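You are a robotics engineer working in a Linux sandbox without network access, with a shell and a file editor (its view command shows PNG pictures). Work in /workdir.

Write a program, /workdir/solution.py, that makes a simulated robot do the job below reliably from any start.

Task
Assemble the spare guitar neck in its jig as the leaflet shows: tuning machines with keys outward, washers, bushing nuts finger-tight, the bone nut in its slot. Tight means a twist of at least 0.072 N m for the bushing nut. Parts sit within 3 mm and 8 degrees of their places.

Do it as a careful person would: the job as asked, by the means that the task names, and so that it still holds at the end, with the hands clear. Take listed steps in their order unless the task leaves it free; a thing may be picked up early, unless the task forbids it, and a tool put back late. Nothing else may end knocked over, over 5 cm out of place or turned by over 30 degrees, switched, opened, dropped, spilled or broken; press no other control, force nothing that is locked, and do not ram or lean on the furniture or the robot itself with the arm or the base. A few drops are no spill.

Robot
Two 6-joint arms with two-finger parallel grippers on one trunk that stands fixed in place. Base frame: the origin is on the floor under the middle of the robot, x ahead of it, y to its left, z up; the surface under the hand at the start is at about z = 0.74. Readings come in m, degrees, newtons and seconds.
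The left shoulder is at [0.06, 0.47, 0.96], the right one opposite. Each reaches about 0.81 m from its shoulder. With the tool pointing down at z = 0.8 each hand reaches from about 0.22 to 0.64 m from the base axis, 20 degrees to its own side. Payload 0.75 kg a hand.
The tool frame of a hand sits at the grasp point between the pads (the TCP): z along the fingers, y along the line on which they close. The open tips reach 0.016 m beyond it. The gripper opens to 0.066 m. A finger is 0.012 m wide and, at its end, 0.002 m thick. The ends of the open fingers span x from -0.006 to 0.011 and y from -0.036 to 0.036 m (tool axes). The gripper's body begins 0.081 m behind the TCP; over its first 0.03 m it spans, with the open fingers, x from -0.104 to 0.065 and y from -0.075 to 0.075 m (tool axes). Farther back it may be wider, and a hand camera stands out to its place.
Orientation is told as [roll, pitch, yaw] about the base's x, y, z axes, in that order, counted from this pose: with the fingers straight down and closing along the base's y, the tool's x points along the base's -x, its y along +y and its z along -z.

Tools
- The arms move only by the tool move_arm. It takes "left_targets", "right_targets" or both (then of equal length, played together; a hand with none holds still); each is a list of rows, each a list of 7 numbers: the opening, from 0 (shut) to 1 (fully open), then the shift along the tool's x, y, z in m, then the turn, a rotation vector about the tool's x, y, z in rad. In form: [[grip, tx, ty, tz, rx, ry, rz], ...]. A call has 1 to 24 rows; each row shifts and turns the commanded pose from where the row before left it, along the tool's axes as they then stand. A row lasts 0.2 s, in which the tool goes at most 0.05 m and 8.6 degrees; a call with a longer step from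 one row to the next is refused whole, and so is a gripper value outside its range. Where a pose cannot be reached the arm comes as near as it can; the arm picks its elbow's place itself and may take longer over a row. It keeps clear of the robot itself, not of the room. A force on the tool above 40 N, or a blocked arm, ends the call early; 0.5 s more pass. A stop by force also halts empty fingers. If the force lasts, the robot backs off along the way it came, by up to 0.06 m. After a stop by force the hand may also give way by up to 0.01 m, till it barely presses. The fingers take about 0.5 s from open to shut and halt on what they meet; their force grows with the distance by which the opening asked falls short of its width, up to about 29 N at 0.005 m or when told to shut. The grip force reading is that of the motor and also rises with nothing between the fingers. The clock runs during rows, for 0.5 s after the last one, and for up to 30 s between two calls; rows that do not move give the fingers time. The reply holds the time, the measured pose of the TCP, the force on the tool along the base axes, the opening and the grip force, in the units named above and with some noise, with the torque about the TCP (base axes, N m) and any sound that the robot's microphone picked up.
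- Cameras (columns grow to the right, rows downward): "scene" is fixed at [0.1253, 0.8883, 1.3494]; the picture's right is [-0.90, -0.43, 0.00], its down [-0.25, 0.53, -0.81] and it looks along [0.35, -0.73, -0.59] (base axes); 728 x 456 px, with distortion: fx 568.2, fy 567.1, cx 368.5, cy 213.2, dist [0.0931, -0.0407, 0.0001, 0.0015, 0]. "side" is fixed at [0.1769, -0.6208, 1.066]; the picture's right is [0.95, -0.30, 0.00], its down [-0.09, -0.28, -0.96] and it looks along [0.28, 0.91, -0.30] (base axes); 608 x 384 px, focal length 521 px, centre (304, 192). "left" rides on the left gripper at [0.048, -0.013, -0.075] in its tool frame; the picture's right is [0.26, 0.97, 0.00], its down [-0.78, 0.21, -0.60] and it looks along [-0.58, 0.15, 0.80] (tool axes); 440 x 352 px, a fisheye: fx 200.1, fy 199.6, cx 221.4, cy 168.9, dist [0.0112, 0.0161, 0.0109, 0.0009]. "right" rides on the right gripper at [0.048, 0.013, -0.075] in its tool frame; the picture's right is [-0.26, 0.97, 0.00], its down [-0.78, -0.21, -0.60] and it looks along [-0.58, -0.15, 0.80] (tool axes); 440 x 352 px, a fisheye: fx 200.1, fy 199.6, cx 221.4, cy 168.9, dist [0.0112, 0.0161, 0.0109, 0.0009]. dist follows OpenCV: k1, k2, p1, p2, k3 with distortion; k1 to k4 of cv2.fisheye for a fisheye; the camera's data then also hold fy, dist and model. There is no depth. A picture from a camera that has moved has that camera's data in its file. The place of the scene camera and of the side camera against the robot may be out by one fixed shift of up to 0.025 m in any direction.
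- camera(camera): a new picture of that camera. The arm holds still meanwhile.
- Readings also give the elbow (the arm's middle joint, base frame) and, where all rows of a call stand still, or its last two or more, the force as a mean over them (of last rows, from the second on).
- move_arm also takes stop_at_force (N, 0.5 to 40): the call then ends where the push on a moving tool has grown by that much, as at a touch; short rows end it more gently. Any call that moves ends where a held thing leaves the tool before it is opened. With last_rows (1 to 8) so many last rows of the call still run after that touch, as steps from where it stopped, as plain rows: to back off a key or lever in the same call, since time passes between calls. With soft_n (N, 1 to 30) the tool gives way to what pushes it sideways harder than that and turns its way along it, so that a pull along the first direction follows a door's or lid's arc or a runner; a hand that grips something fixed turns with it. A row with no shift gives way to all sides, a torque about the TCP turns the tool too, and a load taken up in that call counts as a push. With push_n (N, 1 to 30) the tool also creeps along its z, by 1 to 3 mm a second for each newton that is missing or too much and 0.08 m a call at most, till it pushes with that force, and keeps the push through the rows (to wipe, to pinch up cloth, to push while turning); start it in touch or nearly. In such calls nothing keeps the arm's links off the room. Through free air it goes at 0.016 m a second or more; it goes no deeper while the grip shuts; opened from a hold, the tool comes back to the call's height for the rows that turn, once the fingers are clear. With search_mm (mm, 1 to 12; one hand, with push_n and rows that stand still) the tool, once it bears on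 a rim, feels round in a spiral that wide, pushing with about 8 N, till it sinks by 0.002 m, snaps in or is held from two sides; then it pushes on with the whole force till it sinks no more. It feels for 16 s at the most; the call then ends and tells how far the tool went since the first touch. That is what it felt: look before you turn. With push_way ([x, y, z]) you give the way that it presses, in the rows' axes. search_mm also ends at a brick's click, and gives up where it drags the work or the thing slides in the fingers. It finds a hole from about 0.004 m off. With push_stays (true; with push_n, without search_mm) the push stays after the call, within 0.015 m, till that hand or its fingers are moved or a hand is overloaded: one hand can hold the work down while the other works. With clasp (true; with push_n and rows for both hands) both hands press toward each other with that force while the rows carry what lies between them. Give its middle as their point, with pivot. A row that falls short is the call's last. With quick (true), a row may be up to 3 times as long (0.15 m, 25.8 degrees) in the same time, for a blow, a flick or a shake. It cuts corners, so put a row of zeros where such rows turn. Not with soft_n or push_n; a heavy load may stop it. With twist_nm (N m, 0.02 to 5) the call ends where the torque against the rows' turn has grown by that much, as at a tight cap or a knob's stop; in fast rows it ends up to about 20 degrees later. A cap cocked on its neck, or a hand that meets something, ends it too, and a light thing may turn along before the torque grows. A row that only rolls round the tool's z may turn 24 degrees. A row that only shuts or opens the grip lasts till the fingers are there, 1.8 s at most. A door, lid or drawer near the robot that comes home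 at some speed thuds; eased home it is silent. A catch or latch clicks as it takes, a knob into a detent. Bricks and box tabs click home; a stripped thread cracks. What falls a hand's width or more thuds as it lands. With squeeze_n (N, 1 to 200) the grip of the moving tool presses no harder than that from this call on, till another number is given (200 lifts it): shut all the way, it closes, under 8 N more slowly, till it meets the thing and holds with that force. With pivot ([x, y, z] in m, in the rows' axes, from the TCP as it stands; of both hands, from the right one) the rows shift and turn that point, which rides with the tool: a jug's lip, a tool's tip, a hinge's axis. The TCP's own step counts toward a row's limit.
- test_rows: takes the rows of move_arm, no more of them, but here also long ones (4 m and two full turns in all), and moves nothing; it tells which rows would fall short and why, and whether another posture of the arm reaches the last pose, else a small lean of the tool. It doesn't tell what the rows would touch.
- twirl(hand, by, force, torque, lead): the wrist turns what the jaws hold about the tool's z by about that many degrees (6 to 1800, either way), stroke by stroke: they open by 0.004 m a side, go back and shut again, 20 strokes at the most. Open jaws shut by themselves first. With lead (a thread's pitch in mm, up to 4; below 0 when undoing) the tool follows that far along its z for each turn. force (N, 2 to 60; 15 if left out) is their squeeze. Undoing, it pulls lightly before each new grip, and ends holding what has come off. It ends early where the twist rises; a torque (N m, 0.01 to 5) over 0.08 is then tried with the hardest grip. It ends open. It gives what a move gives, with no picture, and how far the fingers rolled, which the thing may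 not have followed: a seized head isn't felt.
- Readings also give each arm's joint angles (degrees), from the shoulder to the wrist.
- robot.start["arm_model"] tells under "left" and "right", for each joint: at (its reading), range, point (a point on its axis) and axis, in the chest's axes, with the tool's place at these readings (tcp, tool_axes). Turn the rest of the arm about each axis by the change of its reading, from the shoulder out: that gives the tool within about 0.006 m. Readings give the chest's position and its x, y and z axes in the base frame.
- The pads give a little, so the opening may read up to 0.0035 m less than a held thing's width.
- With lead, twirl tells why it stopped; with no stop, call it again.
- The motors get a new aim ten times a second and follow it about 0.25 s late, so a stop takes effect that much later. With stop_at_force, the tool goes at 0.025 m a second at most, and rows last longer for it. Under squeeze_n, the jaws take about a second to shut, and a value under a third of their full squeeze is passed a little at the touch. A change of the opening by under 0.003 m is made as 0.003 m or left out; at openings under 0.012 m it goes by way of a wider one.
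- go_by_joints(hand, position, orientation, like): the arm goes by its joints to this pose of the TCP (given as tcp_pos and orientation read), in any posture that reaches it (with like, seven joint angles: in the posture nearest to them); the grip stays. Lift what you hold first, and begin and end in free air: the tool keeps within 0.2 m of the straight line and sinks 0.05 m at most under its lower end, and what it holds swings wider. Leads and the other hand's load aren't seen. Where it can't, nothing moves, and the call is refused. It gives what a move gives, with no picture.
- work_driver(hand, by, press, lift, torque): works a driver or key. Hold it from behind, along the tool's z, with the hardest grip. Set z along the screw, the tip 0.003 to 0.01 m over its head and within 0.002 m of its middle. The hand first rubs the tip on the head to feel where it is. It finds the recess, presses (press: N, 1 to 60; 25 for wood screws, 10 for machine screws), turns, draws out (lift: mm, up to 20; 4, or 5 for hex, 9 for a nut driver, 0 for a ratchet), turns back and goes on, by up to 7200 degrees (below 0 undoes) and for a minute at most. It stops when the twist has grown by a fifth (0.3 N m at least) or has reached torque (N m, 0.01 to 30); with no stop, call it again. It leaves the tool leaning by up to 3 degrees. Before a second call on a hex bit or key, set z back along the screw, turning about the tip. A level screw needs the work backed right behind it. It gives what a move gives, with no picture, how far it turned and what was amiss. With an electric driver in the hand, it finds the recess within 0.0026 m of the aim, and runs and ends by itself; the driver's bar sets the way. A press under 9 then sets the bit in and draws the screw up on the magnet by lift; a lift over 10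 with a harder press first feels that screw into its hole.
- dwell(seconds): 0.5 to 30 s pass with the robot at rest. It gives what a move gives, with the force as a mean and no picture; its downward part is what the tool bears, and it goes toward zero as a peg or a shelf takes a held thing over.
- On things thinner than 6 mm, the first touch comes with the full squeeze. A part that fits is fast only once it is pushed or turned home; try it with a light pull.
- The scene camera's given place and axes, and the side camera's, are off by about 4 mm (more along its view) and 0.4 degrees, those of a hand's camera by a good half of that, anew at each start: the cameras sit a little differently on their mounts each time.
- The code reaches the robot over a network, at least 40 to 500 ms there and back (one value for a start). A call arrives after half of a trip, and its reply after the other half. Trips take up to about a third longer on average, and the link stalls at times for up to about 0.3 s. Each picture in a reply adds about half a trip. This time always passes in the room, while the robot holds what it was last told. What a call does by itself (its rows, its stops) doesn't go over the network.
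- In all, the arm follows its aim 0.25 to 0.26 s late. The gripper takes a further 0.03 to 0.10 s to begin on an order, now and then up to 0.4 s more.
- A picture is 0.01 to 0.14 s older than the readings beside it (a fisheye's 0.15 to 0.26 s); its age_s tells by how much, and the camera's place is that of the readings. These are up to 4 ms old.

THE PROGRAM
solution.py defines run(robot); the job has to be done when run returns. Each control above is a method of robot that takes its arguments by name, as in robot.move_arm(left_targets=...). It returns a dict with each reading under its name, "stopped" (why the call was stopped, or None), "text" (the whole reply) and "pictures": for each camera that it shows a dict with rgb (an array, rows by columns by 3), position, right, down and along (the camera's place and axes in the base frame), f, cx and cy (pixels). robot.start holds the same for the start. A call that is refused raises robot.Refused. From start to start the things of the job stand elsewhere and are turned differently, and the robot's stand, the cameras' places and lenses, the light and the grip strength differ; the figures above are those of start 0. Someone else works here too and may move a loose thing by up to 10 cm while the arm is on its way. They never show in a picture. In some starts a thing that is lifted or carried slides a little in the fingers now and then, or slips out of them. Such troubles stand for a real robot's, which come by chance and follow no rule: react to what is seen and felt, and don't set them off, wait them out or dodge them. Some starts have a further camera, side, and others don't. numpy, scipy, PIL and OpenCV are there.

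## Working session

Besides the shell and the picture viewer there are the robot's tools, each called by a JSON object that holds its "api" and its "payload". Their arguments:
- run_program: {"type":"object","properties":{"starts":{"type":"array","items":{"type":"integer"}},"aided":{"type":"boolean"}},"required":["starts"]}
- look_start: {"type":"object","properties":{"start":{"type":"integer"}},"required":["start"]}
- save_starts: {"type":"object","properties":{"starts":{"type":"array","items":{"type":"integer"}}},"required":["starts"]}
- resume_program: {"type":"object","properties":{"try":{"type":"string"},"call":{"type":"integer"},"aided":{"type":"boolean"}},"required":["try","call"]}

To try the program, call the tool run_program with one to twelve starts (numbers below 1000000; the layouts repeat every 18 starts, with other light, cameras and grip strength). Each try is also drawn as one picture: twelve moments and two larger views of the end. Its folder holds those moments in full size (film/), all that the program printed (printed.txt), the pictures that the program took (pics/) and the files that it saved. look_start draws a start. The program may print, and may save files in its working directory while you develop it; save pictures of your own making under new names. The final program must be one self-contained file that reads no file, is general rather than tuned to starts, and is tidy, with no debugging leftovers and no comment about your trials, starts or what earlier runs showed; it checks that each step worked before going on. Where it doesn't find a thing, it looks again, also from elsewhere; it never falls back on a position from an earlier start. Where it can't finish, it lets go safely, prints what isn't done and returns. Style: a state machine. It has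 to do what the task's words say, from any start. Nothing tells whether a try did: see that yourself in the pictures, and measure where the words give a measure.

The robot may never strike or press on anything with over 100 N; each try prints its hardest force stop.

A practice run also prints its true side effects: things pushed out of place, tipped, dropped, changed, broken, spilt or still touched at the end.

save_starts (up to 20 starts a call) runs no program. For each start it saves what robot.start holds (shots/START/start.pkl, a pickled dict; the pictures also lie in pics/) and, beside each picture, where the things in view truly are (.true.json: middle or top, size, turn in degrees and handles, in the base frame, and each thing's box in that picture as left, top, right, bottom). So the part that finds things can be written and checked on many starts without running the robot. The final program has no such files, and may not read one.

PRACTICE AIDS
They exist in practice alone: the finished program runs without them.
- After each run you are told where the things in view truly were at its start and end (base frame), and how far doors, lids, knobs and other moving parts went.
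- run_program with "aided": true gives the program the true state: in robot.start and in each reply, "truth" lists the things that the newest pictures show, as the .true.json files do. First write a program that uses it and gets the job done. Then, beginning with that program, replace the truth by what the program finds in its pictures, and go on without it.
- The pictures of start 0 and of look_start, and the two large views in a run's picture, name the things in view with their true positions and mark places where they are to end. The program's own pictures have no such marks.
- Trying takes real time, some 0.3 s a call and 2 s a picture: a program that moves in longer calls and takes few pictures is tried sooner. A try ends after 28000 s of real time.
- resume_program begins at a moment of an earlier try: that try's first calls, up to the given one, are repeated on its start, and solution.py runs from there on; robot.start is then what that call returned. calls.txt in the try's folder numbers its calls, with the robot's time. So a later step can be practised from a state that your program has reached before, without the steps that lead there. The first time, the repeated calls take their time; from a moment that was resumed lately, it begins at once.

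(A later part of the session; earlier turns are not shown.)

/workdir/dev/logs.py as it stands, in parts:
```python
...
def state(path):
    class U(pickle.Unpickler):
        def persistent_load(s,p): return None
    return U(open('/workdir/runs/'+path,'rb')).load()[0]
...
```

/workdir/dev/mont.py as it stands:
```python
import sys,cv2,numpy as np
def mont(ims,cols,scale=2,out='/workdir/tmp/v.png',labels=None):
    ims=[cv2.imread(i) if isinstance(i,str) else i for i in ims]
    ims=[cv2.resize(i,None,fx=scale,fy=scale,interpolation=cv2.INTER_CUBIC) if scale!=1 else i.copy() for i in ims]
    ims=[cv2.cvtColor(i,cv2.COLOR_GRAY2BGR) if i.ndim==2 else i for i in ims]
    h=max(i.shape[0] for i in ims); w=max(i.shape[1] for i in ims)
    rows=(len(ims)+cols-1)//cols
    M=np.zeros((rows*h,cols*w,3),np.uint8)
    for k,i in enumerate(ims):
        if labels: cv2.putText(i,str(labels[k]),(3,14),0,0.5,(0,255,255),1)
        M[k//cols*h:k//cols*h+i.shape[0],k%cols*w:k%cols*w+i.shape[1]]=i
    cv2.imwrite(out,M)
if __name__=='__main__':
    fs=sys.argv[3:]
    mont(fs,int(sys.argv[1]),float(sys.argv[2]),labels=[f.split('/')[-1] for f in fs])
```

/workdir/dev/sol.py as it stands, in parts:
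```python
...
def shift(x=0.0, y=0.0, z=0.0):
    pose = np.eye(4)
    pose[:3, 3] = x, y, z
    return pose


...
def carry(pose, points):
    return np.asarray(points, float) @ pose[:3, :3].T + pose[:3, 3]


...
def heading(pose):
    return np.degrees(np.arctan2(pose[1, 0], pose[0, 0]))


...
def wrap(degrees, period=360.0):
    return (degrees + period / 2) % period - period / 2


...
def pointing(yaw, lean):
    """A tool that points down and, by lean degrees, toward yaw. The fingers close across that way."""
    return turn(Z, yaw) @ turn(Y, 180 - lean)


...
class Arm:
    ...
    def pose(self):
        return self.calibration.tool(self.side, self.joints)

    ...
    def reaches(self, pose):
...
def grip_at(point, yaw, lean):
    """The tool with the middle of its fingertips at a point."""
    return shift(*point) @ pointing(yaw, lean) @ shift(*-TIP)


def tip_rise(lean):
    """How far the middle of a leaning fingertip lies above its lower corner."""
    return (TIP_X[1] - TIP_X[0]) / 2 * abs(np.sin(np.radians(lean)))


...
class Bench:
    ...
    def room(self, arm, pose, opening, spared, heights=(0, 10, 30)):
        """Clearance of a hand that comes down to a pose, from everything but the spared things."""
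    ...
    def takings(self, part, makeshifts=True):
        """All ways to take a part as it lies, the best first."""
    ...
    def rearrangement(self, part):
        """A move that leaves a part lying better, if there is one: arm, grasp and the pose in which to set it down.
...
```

```bash
cd /workdir && cat src/k_survey.py src/l_finder.py src/m_job.py
```

```text
# ---------------------------------------------------------------- getting to know the bench

ALL_ROUND = np.arange(-180, 180, 4)


def lattice(xs, ys):
    """Points on the table in rows that go back and forth."""
    return [np.array([x, y, 0.0]) for index, y in enumerate(ys) for x in xs[::1 if index % 2 else -1]]


def locate_jig(bench, count):
    """Make the jig, as all cameras together see it, the origin of the world; each time with the hands elsewhere."""
    views = bench.robot.start['pictures']
    for arm in bench.arms:
        arm.anchor(arm.command)
        if count:
            aside = -SIDES[arm.side] * (240 + 100 * np.sin(2.4 * count))
            arm.travel(bench.calibration.base @ shift(320, aside, 1050) @ pointing(0, 15))
    if count:
        views = {name: bench.robot.camera(camera=name)['pictures'][name] for name in views}
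    pictures = [Picture(view) for view in views.values()]
    for picture in pictures:
        picture.pose = shift(z=-TABLE_HEIGHT) @ picture.pose
    score, pose = search_body(pictures, bench.jig, 0.0, (100, 900, -500, 700), ALL_ROUND)
    debug('jig', round(100 * score), pose[:2, 3], heading(pose))
    if score < 0.42:
        raise Trouble('the jig is not in sight')
    bench.calibration.set_origin(shift(z=TABLE_HEIGHT) @ pose)
    bench.located = [bench.jig]


def orient(bench, arm):
    """Find the jig's plate in an arm's camera, and so where that arm stands; then look at it from other sides."""
    calibration, points = bench.calibration, np.array([(x, y, 15.0) for x in (-40, 40) for y in (-60, 150)])
    before = copy.deepcopy((calibration.errors, calibration.covariance))
    for distance, yaw in ((270, 0), (320, arm.bearing((0, 0))), (230, -arm.bearing((0, 0)) / 3)):
        calibration.errors, calibration.covariance = copy.deepcopy(before)
        if bench.take(arm).watch((-10, 20, 0), distance, yaw, 20.0):
            narrow = arm.picture()
            arm.set_opening(FULL_OPENING)
            picture = arm.picture()
            score, pose = search_body([picture], bench.jig, 0.0, (-200, 200, -250, 750), np.arange(-12, 13, 4))
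            calibration.absorb_points(picture, points, picture.project(carry(pose, points)), 4.0)
            fitting, due = calibration.absorb_edges(picture, [bench.jig]).get(bench.jig, (0, 1))
            debug('orient', arm.side, round(100 * score), pose[:2, 3], heading(pose), fitting, due)
            if fitting > max(40, 0.55 * due):
                break
    else:
        raise Trouble(f'the {arm.side} hand does not find the jig')
    pictures = [narrow, picture]
    for yaw in (1, 1.9):
        if arm.watch((-20, -10 * SIDES[arm.side], 0), 190, yaw * arm.bearing((0, 0))):
            pictures.append(bench.look(arm))
    if not calibration.absorb_fingers(arm.side, pictures):
        raise Trouble(f'the {arm.side} camera does not show its fingers')
    bench.oriented.append(arm)
    debug('fingers', calibration.errors[arm.side][18:21])


def look_over(bench, points, yaw=0.0, distance=200.0):
    """Pictures of these points, each from the arm that is nearer."""
    pictures = []
    for arm in sorted(bench.arms, key=lambda arm: norm(arm.pose[:2, 3])):
        for point in points:
            if bench.nearer_arm(point) is arm and arm.vantage(point, distance, yaw) is not None:
                bench.take(arm).watch(point, distance, yaw)
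                pictures.append(bench.look(arm))
    return pictures


def locate_body(bench, pictures, body, levels, yaws, spread):
    """Find a body that lies at one of these levels."""
    score, pose = max((search_body(pictures, body, level, TABLE, yaws, bench.located * (len(levels) == 1))
                       for level in levels), key=lambda entry: entry[0])
    debug('body', round(100 * score), pose[:3, 3], heading(pose))
    if score < 0.45:
        raise Trouble(f'the {"neck" if body is bench.neck else "parts board"} is not in sight')
    body.pose = pose
    bench.calibration.loosen(body, spread)
    bench.located.append(body)


def locate_bodies(bench, pictures):
    """Find the neck, at first on its rest, and the parts board; they then sharpen the pictures' poses."""
    flat = (4, 4, 0.01, 0.01, 0.01, 0.7)
    if bench.neck not in bench.located and bench.rest in bench.located:
        locate_body(bench, pictures, bench.neck, range(0, 61, 15), ALL_ROUND, (4, 4, 8, 2, 4, 1))
    if bench.neck not in bench.located:
        locate_body(bench, pictures, bench.neck, [REST_TOP], ALL_ROUND, flat)
    if bench.board not in bench.located:
        locate_body(bench, pictures, bench.board, [0.0], ALL_ROUND / 2, flat)
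    for picture in pictures:
        if bench.rest not in bench.located:
            bench.rest.pose = shift(z=-REST_TOP) @ bench.neck.pose
        bench.calibration.absorb_edges(picture, bench.bodies)
    bench.located = list(bench.bodies)
    debug('bodies', bench.neck.pose[:3, 3], heading(bench.neck.pose), bench.board.pose[:3, 3], heading(bench.board.pose))


def locate_table(bench, pictures):
    """Outline the part of the table that the pictures show."""
    grid = table_grid(TABLE, 2.0)
    pale = cv2.morphologyEx(np.uint8(likeness_map(pictures, grid, 'table') > 0.85), cv2.MORPH_OPEN, np.ones((9, 9)))
    if pale.sum() < 5000:
        raise Trouble('the table is not in sight')
    bench.table = Prism(cv2.convexHull(grid[pale > 0][:, :2].astype(np.float32))[:, 0], -1, 0)
    debug('table', bench.table.outline.min(0), bench.table.outline.max(0))


def survey(bench, count):
    """Look over the whole table, each time from other places, for whatever is not yet located."""
    swerve = np.array([np.sin(2.4 * count), np.sin(1.7 * count), 0])
    columns = (-160, -55, 55, 160)[:3 + min(count, 1)]
    points = [point + (25, 55, 0) * swerve for point in lattice(columns, range(-200, 561, 126))]
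    pictures = look_over(bench, points, 35 * swerve[0])
    if bench.table is None:
        locate_table(bench, pictures)
    if len(bench.located) < len(bench.bodies):
        locate_bodies(bench, pictures)
    find_parts(bench, pictures, count > 0)


def search_near(bench, part):
    """Look for a lost part where it was last, then round about. A washer may have come down round a post."""
    centre, pictures, before = part.centre * [1, 1, 0], [], bench.missing(type(part))
    posts = [post for post in bench.open_posts(Washer) * (bench.neck_seated and isinstance(part, Washer))
             if norm(bench.on_headstock(post)[:2, 3] - centre[:2]) < 20]
    for radius, count, reach in ((25, 2, 70), (95, 6, 160)):
        if 0 < before == bench.missing(type(part)):
            pictures += look_over(bench, centre + np.c_[circle(radius, count), np.zeros(count)])
            if pictures and any(check_washer(bench, pictures, part, post) for post in posts):
                bench.parts.append(part)
            else:
                find_parts(bench, pictures, True, np.add.outer(centre[:2], (-reach, reach)).ravel(), 2)


# ---------------------------------------------------------------- finding the small parts

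WORK_AREA = (-300, 230, -270, 660)


def views_of(bench, pictures, point, count=3):
    """The pictures that show a place best, with nothing in the way."""
    around = point + np.c_[circle(7, 4), np.zeros(4)]
    views = []
    for picture in pictures:
        quality, rays = picture.view_of(around).min(), around - picture.eye
        if quality > 0.02 and (trace(bench.located, picture.eye, rays / norm(rays)[:, None])[2] > norm(rays) - 6).all():
            views.append((quality, picture))
    views.sort(key=lambda view: -view[0])
    return [picture for quality, picture in views[:count] if quality > 0.15 * views[0][0]]


def cluttered_tiles(bench, pictures, area):
    """Groups of places at which the pictures agree that something small lies on the table or on the kit."""
    grid = table_grid(area, 1.5)
    grid[..., 2] = surface(grid, bench.supports())
    sums, weights = 0.0, 1e-6
    for picture in pictures:
        weight = cv2.erode(picture.view_of(grid + 8 * Z), np.ones((7, 7)))
        clutter = cv2.remap(picture.clutter(), picture.project(grid + 8 * Z).astype(np.float32), None, cv2.INTER_LINEAR)
        sums, weights = sums + weight * np.log(clutter + 0.01), weights + weight
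    cluttered = (weights > 0.03) & (np.exp(sums / weights) > 0.037) & (grid[..., 2] < 50)
    cluttered[cluttered] = bench.inside_table(grid[cluttered]) > 6
    for part in bench.parts:
        local = carry(inverse(part.pose), grid[cluttered] + 4 * Z)
        cluttered[cluttered] = np.min([prism.distance(local) for prism in part.solids], 0) > 4
    for row, column in itertools.product(*(range(0, size, 10) for size in cluttered.shape)):
        tile = np.s_[row:row + 10, column:column + 10]
        if cluttered[tile].sum() > 5:
            yield grid[tile][cluttered[tile]]


def shaded_right(views, part):
    swatch = part.swatch()
    shades = np.concatenate([view.balance(view.read(view.project(swatch)))[view.shows(view.project(swatch))]
                             for view in views if len(swatch)] + [np.zeros((0, 3))])
    return len(shades) == 0 or part.SHADES[0] < (shades - COLOURS['table']).mean() < part.SHADES[1]


def recognise(bench, views, kind, places, fallen):
    """For each posture of a kind, the part that suits the views best at or near one of these places."""
    places = places[np.argsort(norm(places - places.mean(0)))]
    on_board = bool(surface(places[0], [bench.board]))
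    for posture, yaws in kind.POSTURES + kind.ON_BOARD * on_board + kind.FALLEN * fallen:
        part, best = kind(posture), -1.0
        for yaw in yaws:
            poses = np.tile(turn(Z, yaw) @ posture, (len(places), 1, 1))
            poses[:, :3, 3] += places
            scores = outline_scores(views[:2] if len(yaws) > 20 else views, part.outline, poses)
            if scores.max() > best:
                part.pose, best = poses[scores.argmax()], scores.max()
        if best > 0.55 * kind.SURE:
            spread = (0.8, 0.8, 0, 0, 0, (len(yaws) > 1) * yaws.step / 2)
            part.pose, part.score = fit_outline(views, part.outline, part.pose, spread, part.level_axes(), 5, 60)
            if shaded_right(views, part):
                yield part


def is_new(bench, part):
    """Whether a part has its place to itself."""
    taken = [other.centre for other in bench.parts] + [carry(body.pose, (*screw, 0)) for body in bench.bodies for screw in body.screws]
    return (norm((np.array(taken) - part.centre)[:, :2]).min() > 8
            and clearance(carry(part.pose, part.OUTLINE.points), 0, bench.parts + bench.bodies) > -0.8)


def find_parts(bench, pictures, fallen, area=WORK_AREA, credit=np.inf):
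    """Add the missing parts that the pictures show to the bench; the large ones first, then the plainest."""
    kinds, found = [kind for kind in KINDS if bench.missing(kind)], []
    for places in cluttered_tiles(bench, pictures, area):
        views = views_of(bench, pictures, places.mean(0) + 8 * Z)
        if views:
            found += [part for kind in kinds for part in recognise(bench, views, kind, places, fallen)]
    for part in sorted(found, key=lambda part: (not isinstance(part, Machine), 0.3 * bench.mistrust(part) - part.score)):
        if part.score > part.SURE and bench.missing(type(part)) and bench.mistrust(part) < credit and is_new(bench, part):
            bench.parts.append(part)
            debug('found', part.NAME, part.pose[:3, 3], round(tilt_of(part.pose)), round(100 * part.score))


# ---------------------------------------------------------------- the state machine

class Job:
    """The leaflet's steps as states. Each does one piece of work, checks it and returns the state that follows.

    A trouble leads through recover and search back to the first state; the states whose work stands pass on at once.
    """

    PATIENCE = 10

    def __init__(self, robot):
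        self.bench, self.state = Bench(robot), self.orient
        self.surveys, self.troubles, self.fewest_left = 0, 0, np.inf

    def run(self):
        while self.state is not None:
            try:
                self.state = self.state()
            except (Trouble, self.bench.robot.Refused) as trouble:
                self.state = self.react(trouble)
            if len(self.left_to_do()) < self.fewest_left:
                self.troubles, self.fewest_left = 0, len(self.left_to_do())
            self.bench.whim = min(self.troubles, 4) / 10
            milestone(self)
        for item in self.left_to_do():
            print('Not done:', item)

    def react(self, trouble):
        print(f'{self.state.__name__}: {trouble}')
        debug('TROUBLE', self.state.__name__, repr(trouble))
        self.troubles += 1
        if self.troubles > self.PATIENCE:
            return self.finish if self.troubles < self.PATIENCE + 4 else None
        return self.survey if isinstance(trouble, Missing) else self.recover

    def left_to_do(self):
        bench = self.bench

        def each(kind, words):
            return [f'a {kind.NAME} {words}'] * (kind.COUNT - sum(part.done for part in bench.known(kind)))

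        return (each(Machine, 'is not in its pocket') + ['the neck is not in the jig'] * (not bench.neck_seated)
                + each(Washer, 'is not on its post') + each(Nut, 'is not tight') + each(Bone, 'is not in its slot'))

    def orient(self):
        bench = self.bench
        if not bench.oriented:
            locate_jig(bench, self.troubles)
        for arm in bench.arms[::-1]:
            if arm not in bench.oriented:
                orient(bench, arm)
        return self.machines if len(bench.located) == len(bench.bodies) else self.survey

    def survey(self):
        self.surveys += 1
        survey(self.bench, self.surveys - 1)
        return self.machines

    def machines(self):
        bench = self.bench
        if bench.missing(Machine):
            raise Missing('a tuning machine is not in sight')
        if not bench.neck_seated and rearrange(bench, bench.in_the_way()):
            return self.machines
        if not bench.open_posts(Machine):
            return self.neck
        fit_machine(bench, bench.open_posts(Machine)[0])
        return self.machines

    def neck(self):
        if not self.bench.neck_seated:
            fit_neck(self.bench)
        return self.washers

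    def washers(self):
        posts = self.bench.open_posts(Washer)
        if not posts:
            return self.nuts
        fit_washer(self.bench, posts)
        return self.washers

    def nuts(self):
        started = [nut for nut in self.bench.known(Nut) if nut.post is not None and not nut.done]
        if started:
            tighten_nut(self.bench, started[0])
        elif self.bench.open_posts(Nut):
            start_nut(self.bench, self.bench.open_posts(Nut))
        else:
            return self.bone
        return self.nuts

    def bone(self):
        if self.left_to_do():
            fit_bone(self.bench)
        return self.finish

    def recover(self):
        free_hands(self.bench)
        return self.search

    def search(self):
        while self.bench.lost:
            search_near(self.bench, self.bench.lost.pop())
        return self.orient

    def finish(self):
        free_hands(self.bench)
        self.bench.take(None)
        return None


def free_hands(bench):
    """Let go of whatever the hands hold, without dropping it, and draw them up."""
    for arm in bench.arms:
        arm.send(arm.still(2))
        if arm.load is bench.neck:
            lay_neck(bench)
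        elif arm.load is not None:
            set_aside(bench, arm)
        elif arm.aloft(arm.pose)[2, 3] > arm.pose[2, 3] + 1:
            arm.stay()
            arm.set_opening(max(arm.grip * FULL_OPENING, min(arm.opening + 10, FULL_OPENING) * (arm.grip == 0)))
            arm.slide(arm.aloft(arm.pose))


def run(robot):
    Job(robot).run()
```

```bash
cd /workdir && cat exp/hooks.py exp/cap.py build.py; cat dev/logs.py; cat dev/pp.py
```

```text
# ---- development hooks (not part of the final program)
import pickle, traceback
LOG=[]; TAG=['']
np.set_printoptions(precision=2,suppress=True,linewidth=200)
def _slim(r): return {k:v for k,v in r.items() if k not in('text','pictures','arm_model')}
class Spy:
    def __init__(s,robot): s._r=robot; s.start=robot.start; s.Refused=robot.Refused; s.n=0; s.upto=0; s.origin=None; s.clock=0; s.truth=robot.start.get('truth'); LOG.append(dict(kind='start',reply={k:v for k,v in robot.start.items() if k not in('text','pictures')}))
    def __getattr__(s,name):
        f=getattr(s._r,name)
        def call(**kw):
            if s.n<s.upto:
                e=s.old[s.n+1]; assert e['kind']==name,(s.n,name,e['kind']); r=dict(e['reply'],text=e.get('text') or '')
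                if name=='camera': r['pictures']={kw['camera']:dict(e['data'],rgb=cv2.imread(e['file'])[...,::-1])}
            else: r=f(**kw)
            s.n+=1; s.clock=r.get('clock',s.clock); s.truth=r.get('truth') or s.truth
            e=dict(kind=name,n=s.n,args=kw,reply=_slim(r),tag=TAG[0],clock=s.clock)
            if name=='camera' and s.n<=s.upto: e['file']=s.old[s.n]['file']
            if name=='camera': e['data']={k:v for k,v in r['pictures'][kw['camera']].items() if k!='rgb'}
            elif r.get('stopped') or set(kw)&{'push_n','search_mm','twist_nm'} or name not in('move_arm','go_by_joints') or 'sound' in r.get('text',''): e['text']=r.get('text')
            LOG.append(e); return r
        return call
_pic=Arm.picture
def _picture(self):
    p=_pic(self); LOG[-1].update(side=self.side,joints=self.joints,opening=self.opening,pose=p.pose); p.entry=LOG[-1]; return p
Arm.picture=_picture
_absorb=Calibration.absorb_edges
def _absorb2(self,p,bodies):
    r=_absorb(self,p,bodies); p.entry.update(pose=p.pose,tool=self.tool(p.side,p.joints)); return r
Calibration.absorb_edges=_absorb2
_send=Arm.send
def _send2(self,rows,**kw):
    try: _send(self,rows,**kw)
    finally: LOG[-1].update(side=self.side,command=self.command,joints=self.joints,ways=self.ways.copy(),pose=self.pose)
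Arm.send=_send2
_anchor=Arm.anchor
def _anchor2(self,c):
    _anchor(self,c); LOG[-1].update(side=self.side,command=self.command,joints=self.joints,ways=self.ways.copy(),pose=self.pose)
Arm.anchor=_anchor2
def save_log(): pickle.dump(LOG,open('log.pkl','wb'))
def note(**kw): LOG.append(dict(kind='note',tag=TAG[0],**kw))
_real_run=globals().get('run')
def run(robot):
    try: (globals().get('experiment') or _real_run)(Spy(robot))
    except BaseException as e: print('CRASH',repr(e),[(f.name,f.lineno) for f in traceback.extract_tb(e.__traceback__)])
    finally: save_log()

import sys as _sys, types as _types, io as _io
def _register():
    m=_types.ModuleType('sol'); m.__dict__.update(globals()); _sys.modules['sol']=m
    for v in list(globals().values()):
        if isinstance(v,type) and v.__module__ in(__name__,'builtins') and v.__name__ in globals() and v not in(int,float,str):
            try: v.__module__='sol'
            except TypeError: pass
def checkpoint(robot,state,name=''):
    _register()
    class P(pickle.Pickler):
        def persistent_id(s,o): return 'robot' if o is robot else None
    with open('state_%d.pkl'%robot.n,'wb') as f: P(f).dump((state,robot.n,robot.origin))
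    print('== checkpoint',name,'call',robot.n,'t=%.0f'%robot.clock)
def restore(robot,path):
    _register()
    class U(pickle.Unpickler):
        def persistent_load(s,p): return robot
    state,robot.n,robot.origin=U(open(path,'rb')).load(); return state
def true_things(robot,name):
    if robot.origin is None:
        t=[t for t in robot.start['truth'] if t['name']=='guitar neck'][0]
        robot.origin=np.round((np.array(t['centre'])*1000-[633,215,0])/50)*50+[517.1,-25.25,0]; robot.origin[2]=740
    return [dict(t,pose=upright(*(np.array(t['centre'])*1000-robot.origin),t['yaw'])) for t in robot.truth if t['name']==name]
def debug(*a):
    t=' '.join(str(np.round(x,1) if isinstance(x,(np.ndarray,float)) and a[0]!='sight' else x) for x in a)
    n=next((e['n'] for e in LOG[::-1] if 'n' in e),0)
    with open('debug.txt','a') as f: f.write('%d %s\n'%(n,t))

_last=[None]
def milestone(job):
    robot=job.bench.robot; key=(len(job.left_to_do()),job.state and job.state.__name__,job.troubles)
    TAG[0]=str(key[1])
    if key!=_last[0] and job.state and robot.n!=getattr(job,'_n',None):
        job._n=robot.n; _register()
        class P(pickle.Pickler):
            def persistent_id(s,o): return 'robot' if o is robot else None
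        with open('state_%d.pkl'%robot.n,'wb') as f: P(f).dump((job,robot.n,robot.origin))
        save_log(); debug('== state',key,'t=%.0f'%robot.clock)
    _last[0]=key
    if STOP and STOP(job): job.state=None
STOP=None
def replay(robot,run,upto):
    """The job of a run at its last saved state before a call; the calls up to that one are answered from the log."""
    import glob
    d='/workdir/runs/'+run; log=pickle.load(open(d+'/log.pkl','rb'))
    fs=sorted((f for f in glob.glob(d+'/pics/*.png') if not f.split('/')[-1].startswith('000')),key=lambda f:int(f.split('/')[-1].split('_')[0]))
    for e,f in zip([e for e in log if e['kind']=='camera' and 'file' not in e],fs): e['file']=f
    robot.old={e['n']:e for e in log if 'n' in e}; robot.upto=upto
    n=max(k for k in (int(f.split('_')[-1][:-4]) for f in glob.glob(d+'/state_*.pkl')) if k<=upto)
    return restore(robot,d+'/state_%d.pkl'%n)
def ticket():
    import os
    k=0
    while True:
        try: os.mkdir('/workdir/tmp/tickets/%d'%k); return k
        except FileExistsError: k+=1
class Done(BaseException): pass
import time as _time
_t0=_time.time()
Job.PATIENCE=5
def STOP(job):
    if _time.time()-_t0>95*60: print('wall clock cap'); return True
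import sys,glob
parts=[open(f).read() for f in sorted(glob.glob('/workdir/src/*.py'))]
out='/workdir/solution.py'
args=sys.argv[1:]
open('/workdir/dev/sol.py','w').write(''.join(parts)+'\n\ndef debug(*a): pass\ndef milestone(*a): pass\n')
if args!=['lib']:
    if args and args!=['final']: parts+=['\n\n'+open('/workdir/exp/hooks.py').read()]+['\n\n'+open(a).read() for a in args if a!='dev']
    open(out,'w').write(''.join(parts)); compile(''.join(parts),out,'exec')
import pickle,sys,numpy as np,cv2
sys.path.insert(0,'/workdir/dev')
from sol import *
from mont import mont
np.set_printoptions(precision=2,suppress=True,linewidth=200)
from pp import picmap
def load(run):
    log=pickle.load(open(f'/workdir/runs/{run}/log.pkl','rb')); m=None
    cams=[e for e in log if e['kind']=='camera']
    if cams and 'rgb' not in cams[0]['data']:
        import glob
        fs=sorted((f for f in glob.glob(f'/workdir/runs/{run}/pics/*.png') if not f.split('/')[-1].startswith('000')),key=lambda f:int(f.split('/')[-1].split('_')[0]))
        for e,f in zip([e for e in cams if 'file' not in e],fs): e['file']=f
    return log
def pic(e):
    d=e['data'] if 'rgb' in e['data'] else dict(e['data'],rgb=cv2.imread(e['file'])[...,::-1])
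    p=Picture(d); p.pose=e['pose']
    if 'clear' in e: p.clear=np.unpackbits(e['clear'])[:p.clear.size].reshape(p.clear.shape)>0
    else: hide_fingers(p,e['tool'],e['opening'])
    p.e=e; p.tag=e['tag']; p.side=e['side']; p.n=e['n']; p.joints=e['joints']; p.opening=e['opening']; return p
def pics(log,tag=None,lo=0,hi=1e9):
    return [pic(e) for e in log if e['kind']=='camera' and ('tool' in e or 'clear' in e) and lo<=e['n']<=hi and (tag is None or e['tag'].startswith(tag))]
def bgr(p): return np.ascontiguousarray(p.image[...,::-1].astype(np.uint8))
def crop(p,point,half=40,scale=6,marks=(),color=(0,0,255)):
    c=p.project(np.array(point,float)); M=np.array([[scale,0,scale*(half-c[0])],[0,scale,scale*(half-c[1])]])
    im=cv2.warpAffine(bgr(p),M,(int(2*half*scale),)*2,flags=cv2.INTER_CUBIC)
    for poly in marks:
        q=(p.project(np.array(poly,float))-c+half)*scale
        cv2.polylines(im,[np.rint(q*16).astype(np.int32)],False,color,1,cv2.LINE_AA,4)
    return im
def ortho(p,x0,x1,y0,y1,z,res=0.5):
    g=np.stack(np.meshgrid(np.arange(x0,x1,res),np.arange(y0,y1,res),[z],indexing='ij'),-1)[:,:,0]
    return np.clip(p.read(p.project(g))[...,::-1],0,255).astype(np.uint8).copy()
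def true_world(log):
    """function that takes a truth entry to its pose in the world"""
    t=[t for t in log[0]['reply']['truth'] if t['name']=='guitar neck'][0]
    o=np.array(t['centre'])*1000-[115.9,240.25,35]; o[2]=740
    return lambda t: upright(*(np.array(t['centre'])*1000-o),t['yaw'])
def patch(p,T,x0,x1,y0,y1,z,res=0.2):
    g=np.stack(np.meshgrid(np.arange(x0,x1,res),np.arange(y0,y1,res),[z],indexing='ij'),-1)[:,:,0]
    return np.clip(p.read(p.project(carry(T,g)))[...,::-1],0,255).astype(np.uint8).copy()
import sol as _sol
def state(path):
    class U(pickle.Unpickler):
        def persistent_load(s,p): return None
    return U(open('/workdir/runs/'+path,'rb')).load()[0]
def overlay(p,outline,pose,half=50,scale=4,centre=(0,0,0)):
    pts,ways,w=outline.seen_from(carry(inverse(pose),p.eye))
    return crop(p,carry(pose,centre),half,scale,[carry(pose,[a-.5*b,a+.5*b]) for a,b in zip(pts,ways)])
import sys,glob,cv2,numpy as np
from mont import mont
def picmap(run):
    fs=sorted((f for f in glob.glob(f'/workdir/runs/{run}/pics/*.png') if not f.split('/')[-1].startswith('000')),key=lambda f:int(f.split('/')[-1].split('_')[0]))
    ns=[int(l.split()[0]) for l in open(f'/workdir/runs/{run}/calls.txt') if l.split() and l.split()[-1]=='camera']
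    return dict(zip(ns[-len(fs):],fs))
if __name__=='__main__':
    m=picmap(sys.argv[1]); ns=[int(a) for a in sys.argv[4:]]
    mont([m[n] for n in ns],int(sys.argv[2]),float(sys.argv[3]),labels=ns)
```

```bash
cd /workdir && grep -v " stroke " runs/057_start19/debug.txt | awk '$1+0>=1300' | cut -c1-170 | head -90; head -40 runs/057_start19/debug.txt | cut -c1-150
```

```text
1311 height -2.7 6 88
1325 height -5.4 8 76
1339 height -4.4 10 74
1357 height -5.5 14 99
1362 height -5.6 18 101
1363 == state (2, 'nuts', 0) t=2932
1363 TROUBLE nuts Trouble('no bushing nut can be brought to its place')
1368 == state (2, 'search', 1) t=2939
1385 == state (2, 'orient', 1) t=2968
1385 TROUBLE nuts Missing('no loose bushing nut is in sight')
1445 found bushing nut [22.3 97.5 54.4] 90 87
1445 == state (2, 'machines', 2) t=3060
1445 TROUBLE nuts Trouble('no bushing nut can be brought to its place')
1447 == state (2, 'search', 3) t=3080
1465 == state (2, 'orient', 3) t=3113
1465 TROUBLE nuts Missing('no loose bushing nut is in sight')
1525 found bushing nut [ 31.8 630.5   5.2] 90 80
1525 == state (2, 'machines', 4) t=3208
1525 fetch aside bushing nut [ 31.8 630.5   5.2] 90 left -20 [-89. 558.] -20
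1528 sight bushing nut [  4.6  -1.6  -0.   -0.    0.  -24.2] 0.52
1528 rivals []
1528 TROUBLE nuts Trouble('a bushing nut is not where it was')
1528 == state (2, 'recover', 5) t=3235
1533 == state (2, 'search', 5) t=3243
1549 == state (2, 'orient', 5) t=3267
1549 TROUBLE nuts Missing('no loose bushing nut is in sight')
2 jig 60 [524.  -23.2] 0.0
7 orient right 47 [ 3.2 -9. ] -2.0 142 153
11 fingers [ 1.  -1.4 -2.4]
16 orient left 47 [ 12.3 -20.4] -4.5 87 152
20 fingers [-0.6  0.1  1.6]
20 == state (20, 'survey', 0) t=41
64 table [-222. -400.] [268. 626.]
64 body 73 [112.   -0.3  22. ] 0.0
64 body 61 [-132.   36.    0.] -0.5
64 bodies [115.9  -0.3  22. ] -0.0 [-134.7   35.    -0. ] -0.0
64 found tuning machine [-124.1  367.6   -0. ] 0 96
64 found tuning machine [-59.4 520.1  -0. ] 0 94
64 found tuning machine [-174.3  392.7   -0. ] 0 92
64 found tuning machine [-95.9 440.5  -0. ] 0 86
64 found tuning machine [-162.3  291.1    0. ] 0 78
64 found tuning machine [-158.4  519.4    0. ] 0 76
64 found washer [-140.3  -46.4    7.7] 0 204
64 found washer [-145.5   13.8    7.7] 0 197
64 found washer [-136.   112.4    7.7] 0 196
64 found washer [-100.1   -1.2    7.7] 0 190
64 found washer [-110.   153.5    7.7] 0 157
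64 found washer [-141.2   69.6    7.7] 0 137
64 found bushing nut [-145.4  226.    -0. ] 0 127
64 found bushing nut [-50.4 274.6  -0. ] 0 125
64 found bushing nut [ 62.6 121.5   0. ] 0 122
64 found bushing nut [-59.1 308.1  -0. ] 0 121
64 found bushing nut [-92.  190.6  12. ] 180 114
64 found bone nut [-135.2  -78.1   15.3] 0 113
64 found bushing nut [64.4 22.5 12. ] 180 100
64 == state (20, 'machines', 0) t=109
64 fetch aside bushing nut [ 62.6 121.5   0. ] 0 left 16 [-66. 116.] 16
67 sight bushing nut [-0.4  0.4 -0.   0.  -0.  -0.6] 1.16
67 rivals [(116, 0), (107, 180), (92, 90)]
69 sight bushing nut [-0.3  0.  -0.  -0.   0.   2. ] 1.37
81 landed [-0.8 -0.3 -0.2]
82 picked [-0.6  0.7 -0. ] 10.3
84 in hand [-0.  -0.1 -0.  -0.  -0.  -0. ] 122 124
86 in hand [-0.1  0.1 -0.1 -0.  -0.  -0. ] 126 131
90 put down [-65.8 115.4  -0.5] 0 [ 0.1 -0.6 -0.5]
92 fetch tuning machine [-95.9 440.5  -0. ] 0 (23.0, 40.0) left -32 None
```

```bash
cd /workdir && for s in 19 32 25; do echo == $s; grep -E "found bushing|fetch aside|fetch bushing|TROUBLE|put down" runs/057_start$s/debug.txt | cut -c1-150; done
```

```text
== 19
64 found bushing nut [-145.4  226.    -0. ] 0 127
64 found bushing nut [-50.4 274.6  -0. ] 0 125
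64 found bushing nut [ 62.6 121.5   0. ] 0 122
64 found bushing nut [-59.1 308.1  -0. ] 0 121
64 found bushing nut [-92.  190.6  12. ] 180 114
64 found bushing nut [64.4 22.5 12. ] 180 100
64 fetch aside bushing nut [ 62.6 121.5   0. ] 0 left 16 [-66. 116.] 16
90 put down [-65.8 115.4  -0.5] 0 [ 0.1 -0.6 -0.5]
137 put down [-66.8  43.3  -1. ] 0 [-0.9 -0.7 -1. ]
198 put down [-66.2  43.7  -0.5] 0 [-0.2 -0.3 -0.5]
323 put down [-66.5  90.8   0.4] 0 [-0.5 -1.2  0.4]
657 fetch bushing nut [-145.4  226.    -0. ] 0 (23.0, 40.0) left 24 None
793 fetch bushing nut [-50.4 274.6  -0. ] 0 (23.0, 0.0) left 32 None
939 fetch bushing nut [-65.9 115.4   0. ] 0 (-23.0, 40.0) left 12 None
1086 fetch bushing nut [-59.1 308.1  -0. ] 0 (-23.0, 0.0) left 24 None
1233 fetch aside bushing nut [-92.  190.6  12. ] 180 left 0 [-90. 212.] 0
1237 fetch bushing nut [-92. 191.   0.] 0 (-23.0, -40.0) left 32 None
1363 TROUBLE nuts Trouble('no bushing nut can be brought to its place')
1385 TROUBLE nuts Missing('no loose bushing nut is in sight')
1445 found bushing nut [22.3 97.5 54.4] 90 87
1445 TROUBLE nuts Trouble('no bushing nut can be brought to its place')
1465 TROUBLE nuts Missing('no loose bushing nut is in sight')
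1525 found bushing nut [ 31.8 630.5   5.2] 90 80
1525 fetch aside bushing nut [ 31.8 630.5   5.2] 90 left -20 [-89. 558.] -20
1528 TROUBLE nuts Trouble('a bushing nut is not where it was')
1549 TROUBLE nuts Missing('no loose bushing nut is in sight')
== 32
64 found bushing nut [-171.7  168.3    7.7] 0 140
64 found bushing nut [-112.9  244.4   -0. ] 0 136
64 found bushing nut [-140.7 -139.5   -0. ] 0 134
64 found bushing nut [-171.3 -177.    -0. ] 0 130
64 found bushing nut [ 69.8 348.4  12. ] 180 117
64 found bushing nut [178.8 230.3  -0. ] 0 106
146 put down [-66.4  66.8   0.3] 0 [-0.4 -1.1  0.3]
194 put down [-67.1  66.9  -0.3] 0 [-1.1 -1.  -0.3]
307 put down [-66.9  91.   -0.4] 0 [-0.9 -0.9 -0.4]
630 fetch bushing nut [-112.9  244.4   -0. ] 0 (23.0, 40.0) left 24 None
768 fetch bushing nut [178.8 230.3  -0. ] 0 (23.0, 0.0) left 36 None
866 TROUBLE nuts Refused('row 1 steps farther than a row can; nothing moved')
871 TROUBLE recover Stopped('stopped in row 2 (left hand): the force on the tool passed its limit at 46 N (the readings are from after the stop); the 
888 TROUBLE nuts Trouble('a bushing nut has missed its post')
897 found bushing nut [31.7 47.7 49.5] 90 81
897 fetch bushing nut [-171.7  168.3    7.7] 0 (-23.0, 40.0) left 16 None
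1029 fetch bushing nut [-140.7 -139.5   -0. ] 0 (-23.0, 0.0) right 12 None
1166 fetch bushing nut [-171.3 -177.    -0. ] 0 (-23.0, -40.0) right 4 None
1306 fetch aside bushing nut [ 69.8 348.4  12. ] 180 left -4 [-66. 356.] -4
1335 put down [-66.5 355.2  14. ] 180 [-0.5 -0.9  0.8]
1337 fetch aside bushing nut [-66.5 355.1  12. ] 180 left -36 [-115.  366.] 48
1340 fetch bushing nut [-68.4 354.7  -0. ] 0 (23.0, 0.0) left 32 None
1342 fetch aside bushing nut [-68.4 355.9  12. ] 180 left -36 [-115.  366.] 48
1368 put down [-115.5  364.5    7.2] 96 [-0.2 -1.1 -0.4]
1370 fetch aside bushing nut [-115.5  364.6    5.2] 90 left -36 [-114.  357.] 48
1391 put down [-114.2  356.9   -0. ] 6 [-0.1 -0.1 -0.6]
1393 fetch bushing nut [-114.1  355.9    0. ] 0 (23.0, 0.0) left 32 None
1395 fetch bushing nut [-113.1  357.2    0. ] 0 (23.0, 0.0) left 32 None
1532 TROUBLE nuts Trouble('no bushing nut can be brought to its place')
1555 found bushing nut [164.8  62.1   5.2] 90 86
1555 TROUBLE nuts Trouble('no bushing nut can be brought to its place')
1574 found bushing nut [196.  -35.9   5.2] 90 87
1574 TROUBLE nuts Trouble('no bushing nut can be brought to its place')
1590 TROUBLE nuts Missing('no loose bushing nut is in sight')
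1649 found bushing nut [ 81.1 507.8  27.2] 90 85
1649 fetch aside bushing nut [ 81.1 507.8  27.2] 90 left -4 [-73. 492.] -4
1652 TROUBLE nuts Trouble('a bushing nut is not where it was')
1673 TROUBLE nuts Missing('no loose bushing nut is in sight')
== 25
64 found bushing nut [-143.5  -29.9    7.7] 0 176
64 found bushing nut [-170.1  373.9   -0. ] 0 145
64 found bushing nut [-45.1 -97.6   0. ] 0 125
64 found bushing nut [ 51.  184.3  -0. ] 0 114
64 found bushing nut [-54.  297.9   0. ] 0 90
64 fetch aside bushing nut [ 51.  184.3  -0. ] 0 left 24 [-66. 188.] 24
95 TROUBLE machines Trouble('the fingers have missed a bushing nut')
104 found bushing nut [ 54.  191.7   5.2] 90 98
150 put down [-66.  115.    2.1] 0 [-0.  -1.   2.1]
210 put down [-66.5 -29.5   0.1] 0 [-0.5 -1.5  0.1]
249 TROUBLE machines Trouble('a tuning machine does not stand flat in its pocket')
251 fetch aside tuning machine [ 23.3 -40.4  19.4] 7 right -31 [ -54. -125.] -31
271 put down [ -53.7 -125.9    0. ] 7 [ 0.2 -1.2 -1.2]
288 TROUBLE machines Trouble('the fingers have lost a tuning machine')
296 put down [ -53.4 -148.    -1.9] 0 [ 0.7 -0.1 -1.9]
327 fetch aside tuning machine [-53.7  47.    0. ] 0 left 36 [-66.  92.] 36
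347 put down [-66.   91.8  -0.6] 0 [-0.  -0.2 -0.6]
362 TROUBLE machines Trouble('the fingers have lost a tuning machine')
368 put down [-113.9  403.9   -2.5] 0 [-0.  -0.1 -2.5]
448 put down [-67.4  91.3  -0. ] 0 [-1.4 -0.7 -0. ]
780 fetch bushing nut [-45.1 -97.6   0. ] 0 (23.0, -40.0) right 16 None
944 fetch bushing nut [-54.  297.9   0. ] 0 (-23.0, 40.0) left 12 None
1096 fetch bushing nut [-170.1  373.9   -0. ] 0 (-23.0, 0.0) left 20 None
1253 fetch bushing nut [-143.5  -29.9    7.7] 0 (-23.0, -40.0) right 4 None
1402 TROUBLE nuts Trouble('no bushing nut can be brought to its place')
1409 found bushing nut [ 54.  190.8   5.2] 90 85
1409 TROUBLE nuts Trouble('no bushing nut can be brought to its place')
1428 found bushing nut [ 12.9 200.4  17.2] 90 87
1428 found bushing nut [ 48.5 201.4   5.2] 90 84
1428 TROUBLE nuts Trouble('no bushing nut can be brought to its place')
1446 found bushing nut [-48.5  52.3  49.4] 90 92
1450 found bushing nut [ 15.9 198.6  17.2] 90 94
1450 fetch aside bushing nut [-48.5  52.3  49.4] 90 left 20 [-81. 216.] 20
1453 TROUBLE nuts Trouble('a bushing nut is not where it was')
1472 found bushing nut [-141.   193.9    5.2] 90 99
1472 fetch aside bushing nut [-141.   193.9    5.2] 90 left -12 [-145.  221.] -12
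1499 put down [-146.7  220.5    3.6] 90 [-1.3 -0.1 -2. ]
1501 fetch aside bushing nut [-146.7  220.5    5.2] 90 left -36 [-150.  213.] 48
1519 put down [-150.   212.7   -0.1] 6 [-0.2 -0.3 -0.7]
1521 fetch bushing nut [-150.2  211.7    0. ] 0 (23.0, 40.0) left 24 None
1666 TROUBLE nuts Trouble('no bushing nut can be brought to its place')
1684 TROUBLE nuts Missing('no loose bushing nut is in sight')
1744 found bushing nut [55.9 16.6  5.2] 90 83
1744 TROUBLE nuts Trouble('no bushing nut can be brought to its place')
1763 found bushing nut [-123.7  -82.1   12.9] 90 91
1763 fetch aside bushing nut [-123.7  -82.1   12.9] 90 right -12 [-57. -79.] -12
1767 fetch aside bushing nut [-122.2  -76.6   12.9] 90 right 8 [-72. -93.] 8
1769 fetch aside bushing nut [-122.8  -78.9   12.9] 90 right 12 [-72. -93.] 12
1787 TROUBLE nuts Trouble('the fingers have missed a bushing nut')
1808 found bushing nut [19.5  1.  49.4] 90 85
```

```bash
cd /workdir && python3 build.py lib && cat > tmp/a1.py <<'E'
from logs import *
job=state('057_start19/state_64.pkl'); b=job.bench
n=[p for p in b.parts if isinstance(p,Nut) and abs(p.pose[0,3]-64.4)<2 and p.pose[1,3]<50][0]
print(n.pose, heading(n.pose))
for side in (0,180):
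  for lean in range(-32,45,4):
    for yaw in heading(n.pose)+np.array(n.TURNS):
        point = carry(n.pose, n.HANDLE) + 2.5 * pointing(yaw, lean)[:3, 2]
        point[2] = max(point[2], 0.4 + tip_rise(lean))
        T=grip_at(point,yaw,lean)
        for arm in b.arms:
            if side==0 and arm.reaches(T): print(arm.side,round(wrap(yaw)),lean,round(b.room(arm,T,18,[n]),1), arm.reaches(shift(z=40)@T))
print([(round(w[0],1),w[1].side) for w in b.takings(n)])
print(b.rearrangement(n))
E
dev/py tmp/a1.py | tail -50
```

```text
[[ 0.72  0.7  -0.   64.39]
 [ 0.7  -0.72 -0.   22.53]
 [-0.    0.   -1.   12.  ]
 [ 0.    0.    0.    1.  ]] 44.11996624254234
right 44 36 -5.7 True
right 44 40 -7.1 True
right 44 44 -7.7 True
left -16 44 -7.5 True
[]
None
```

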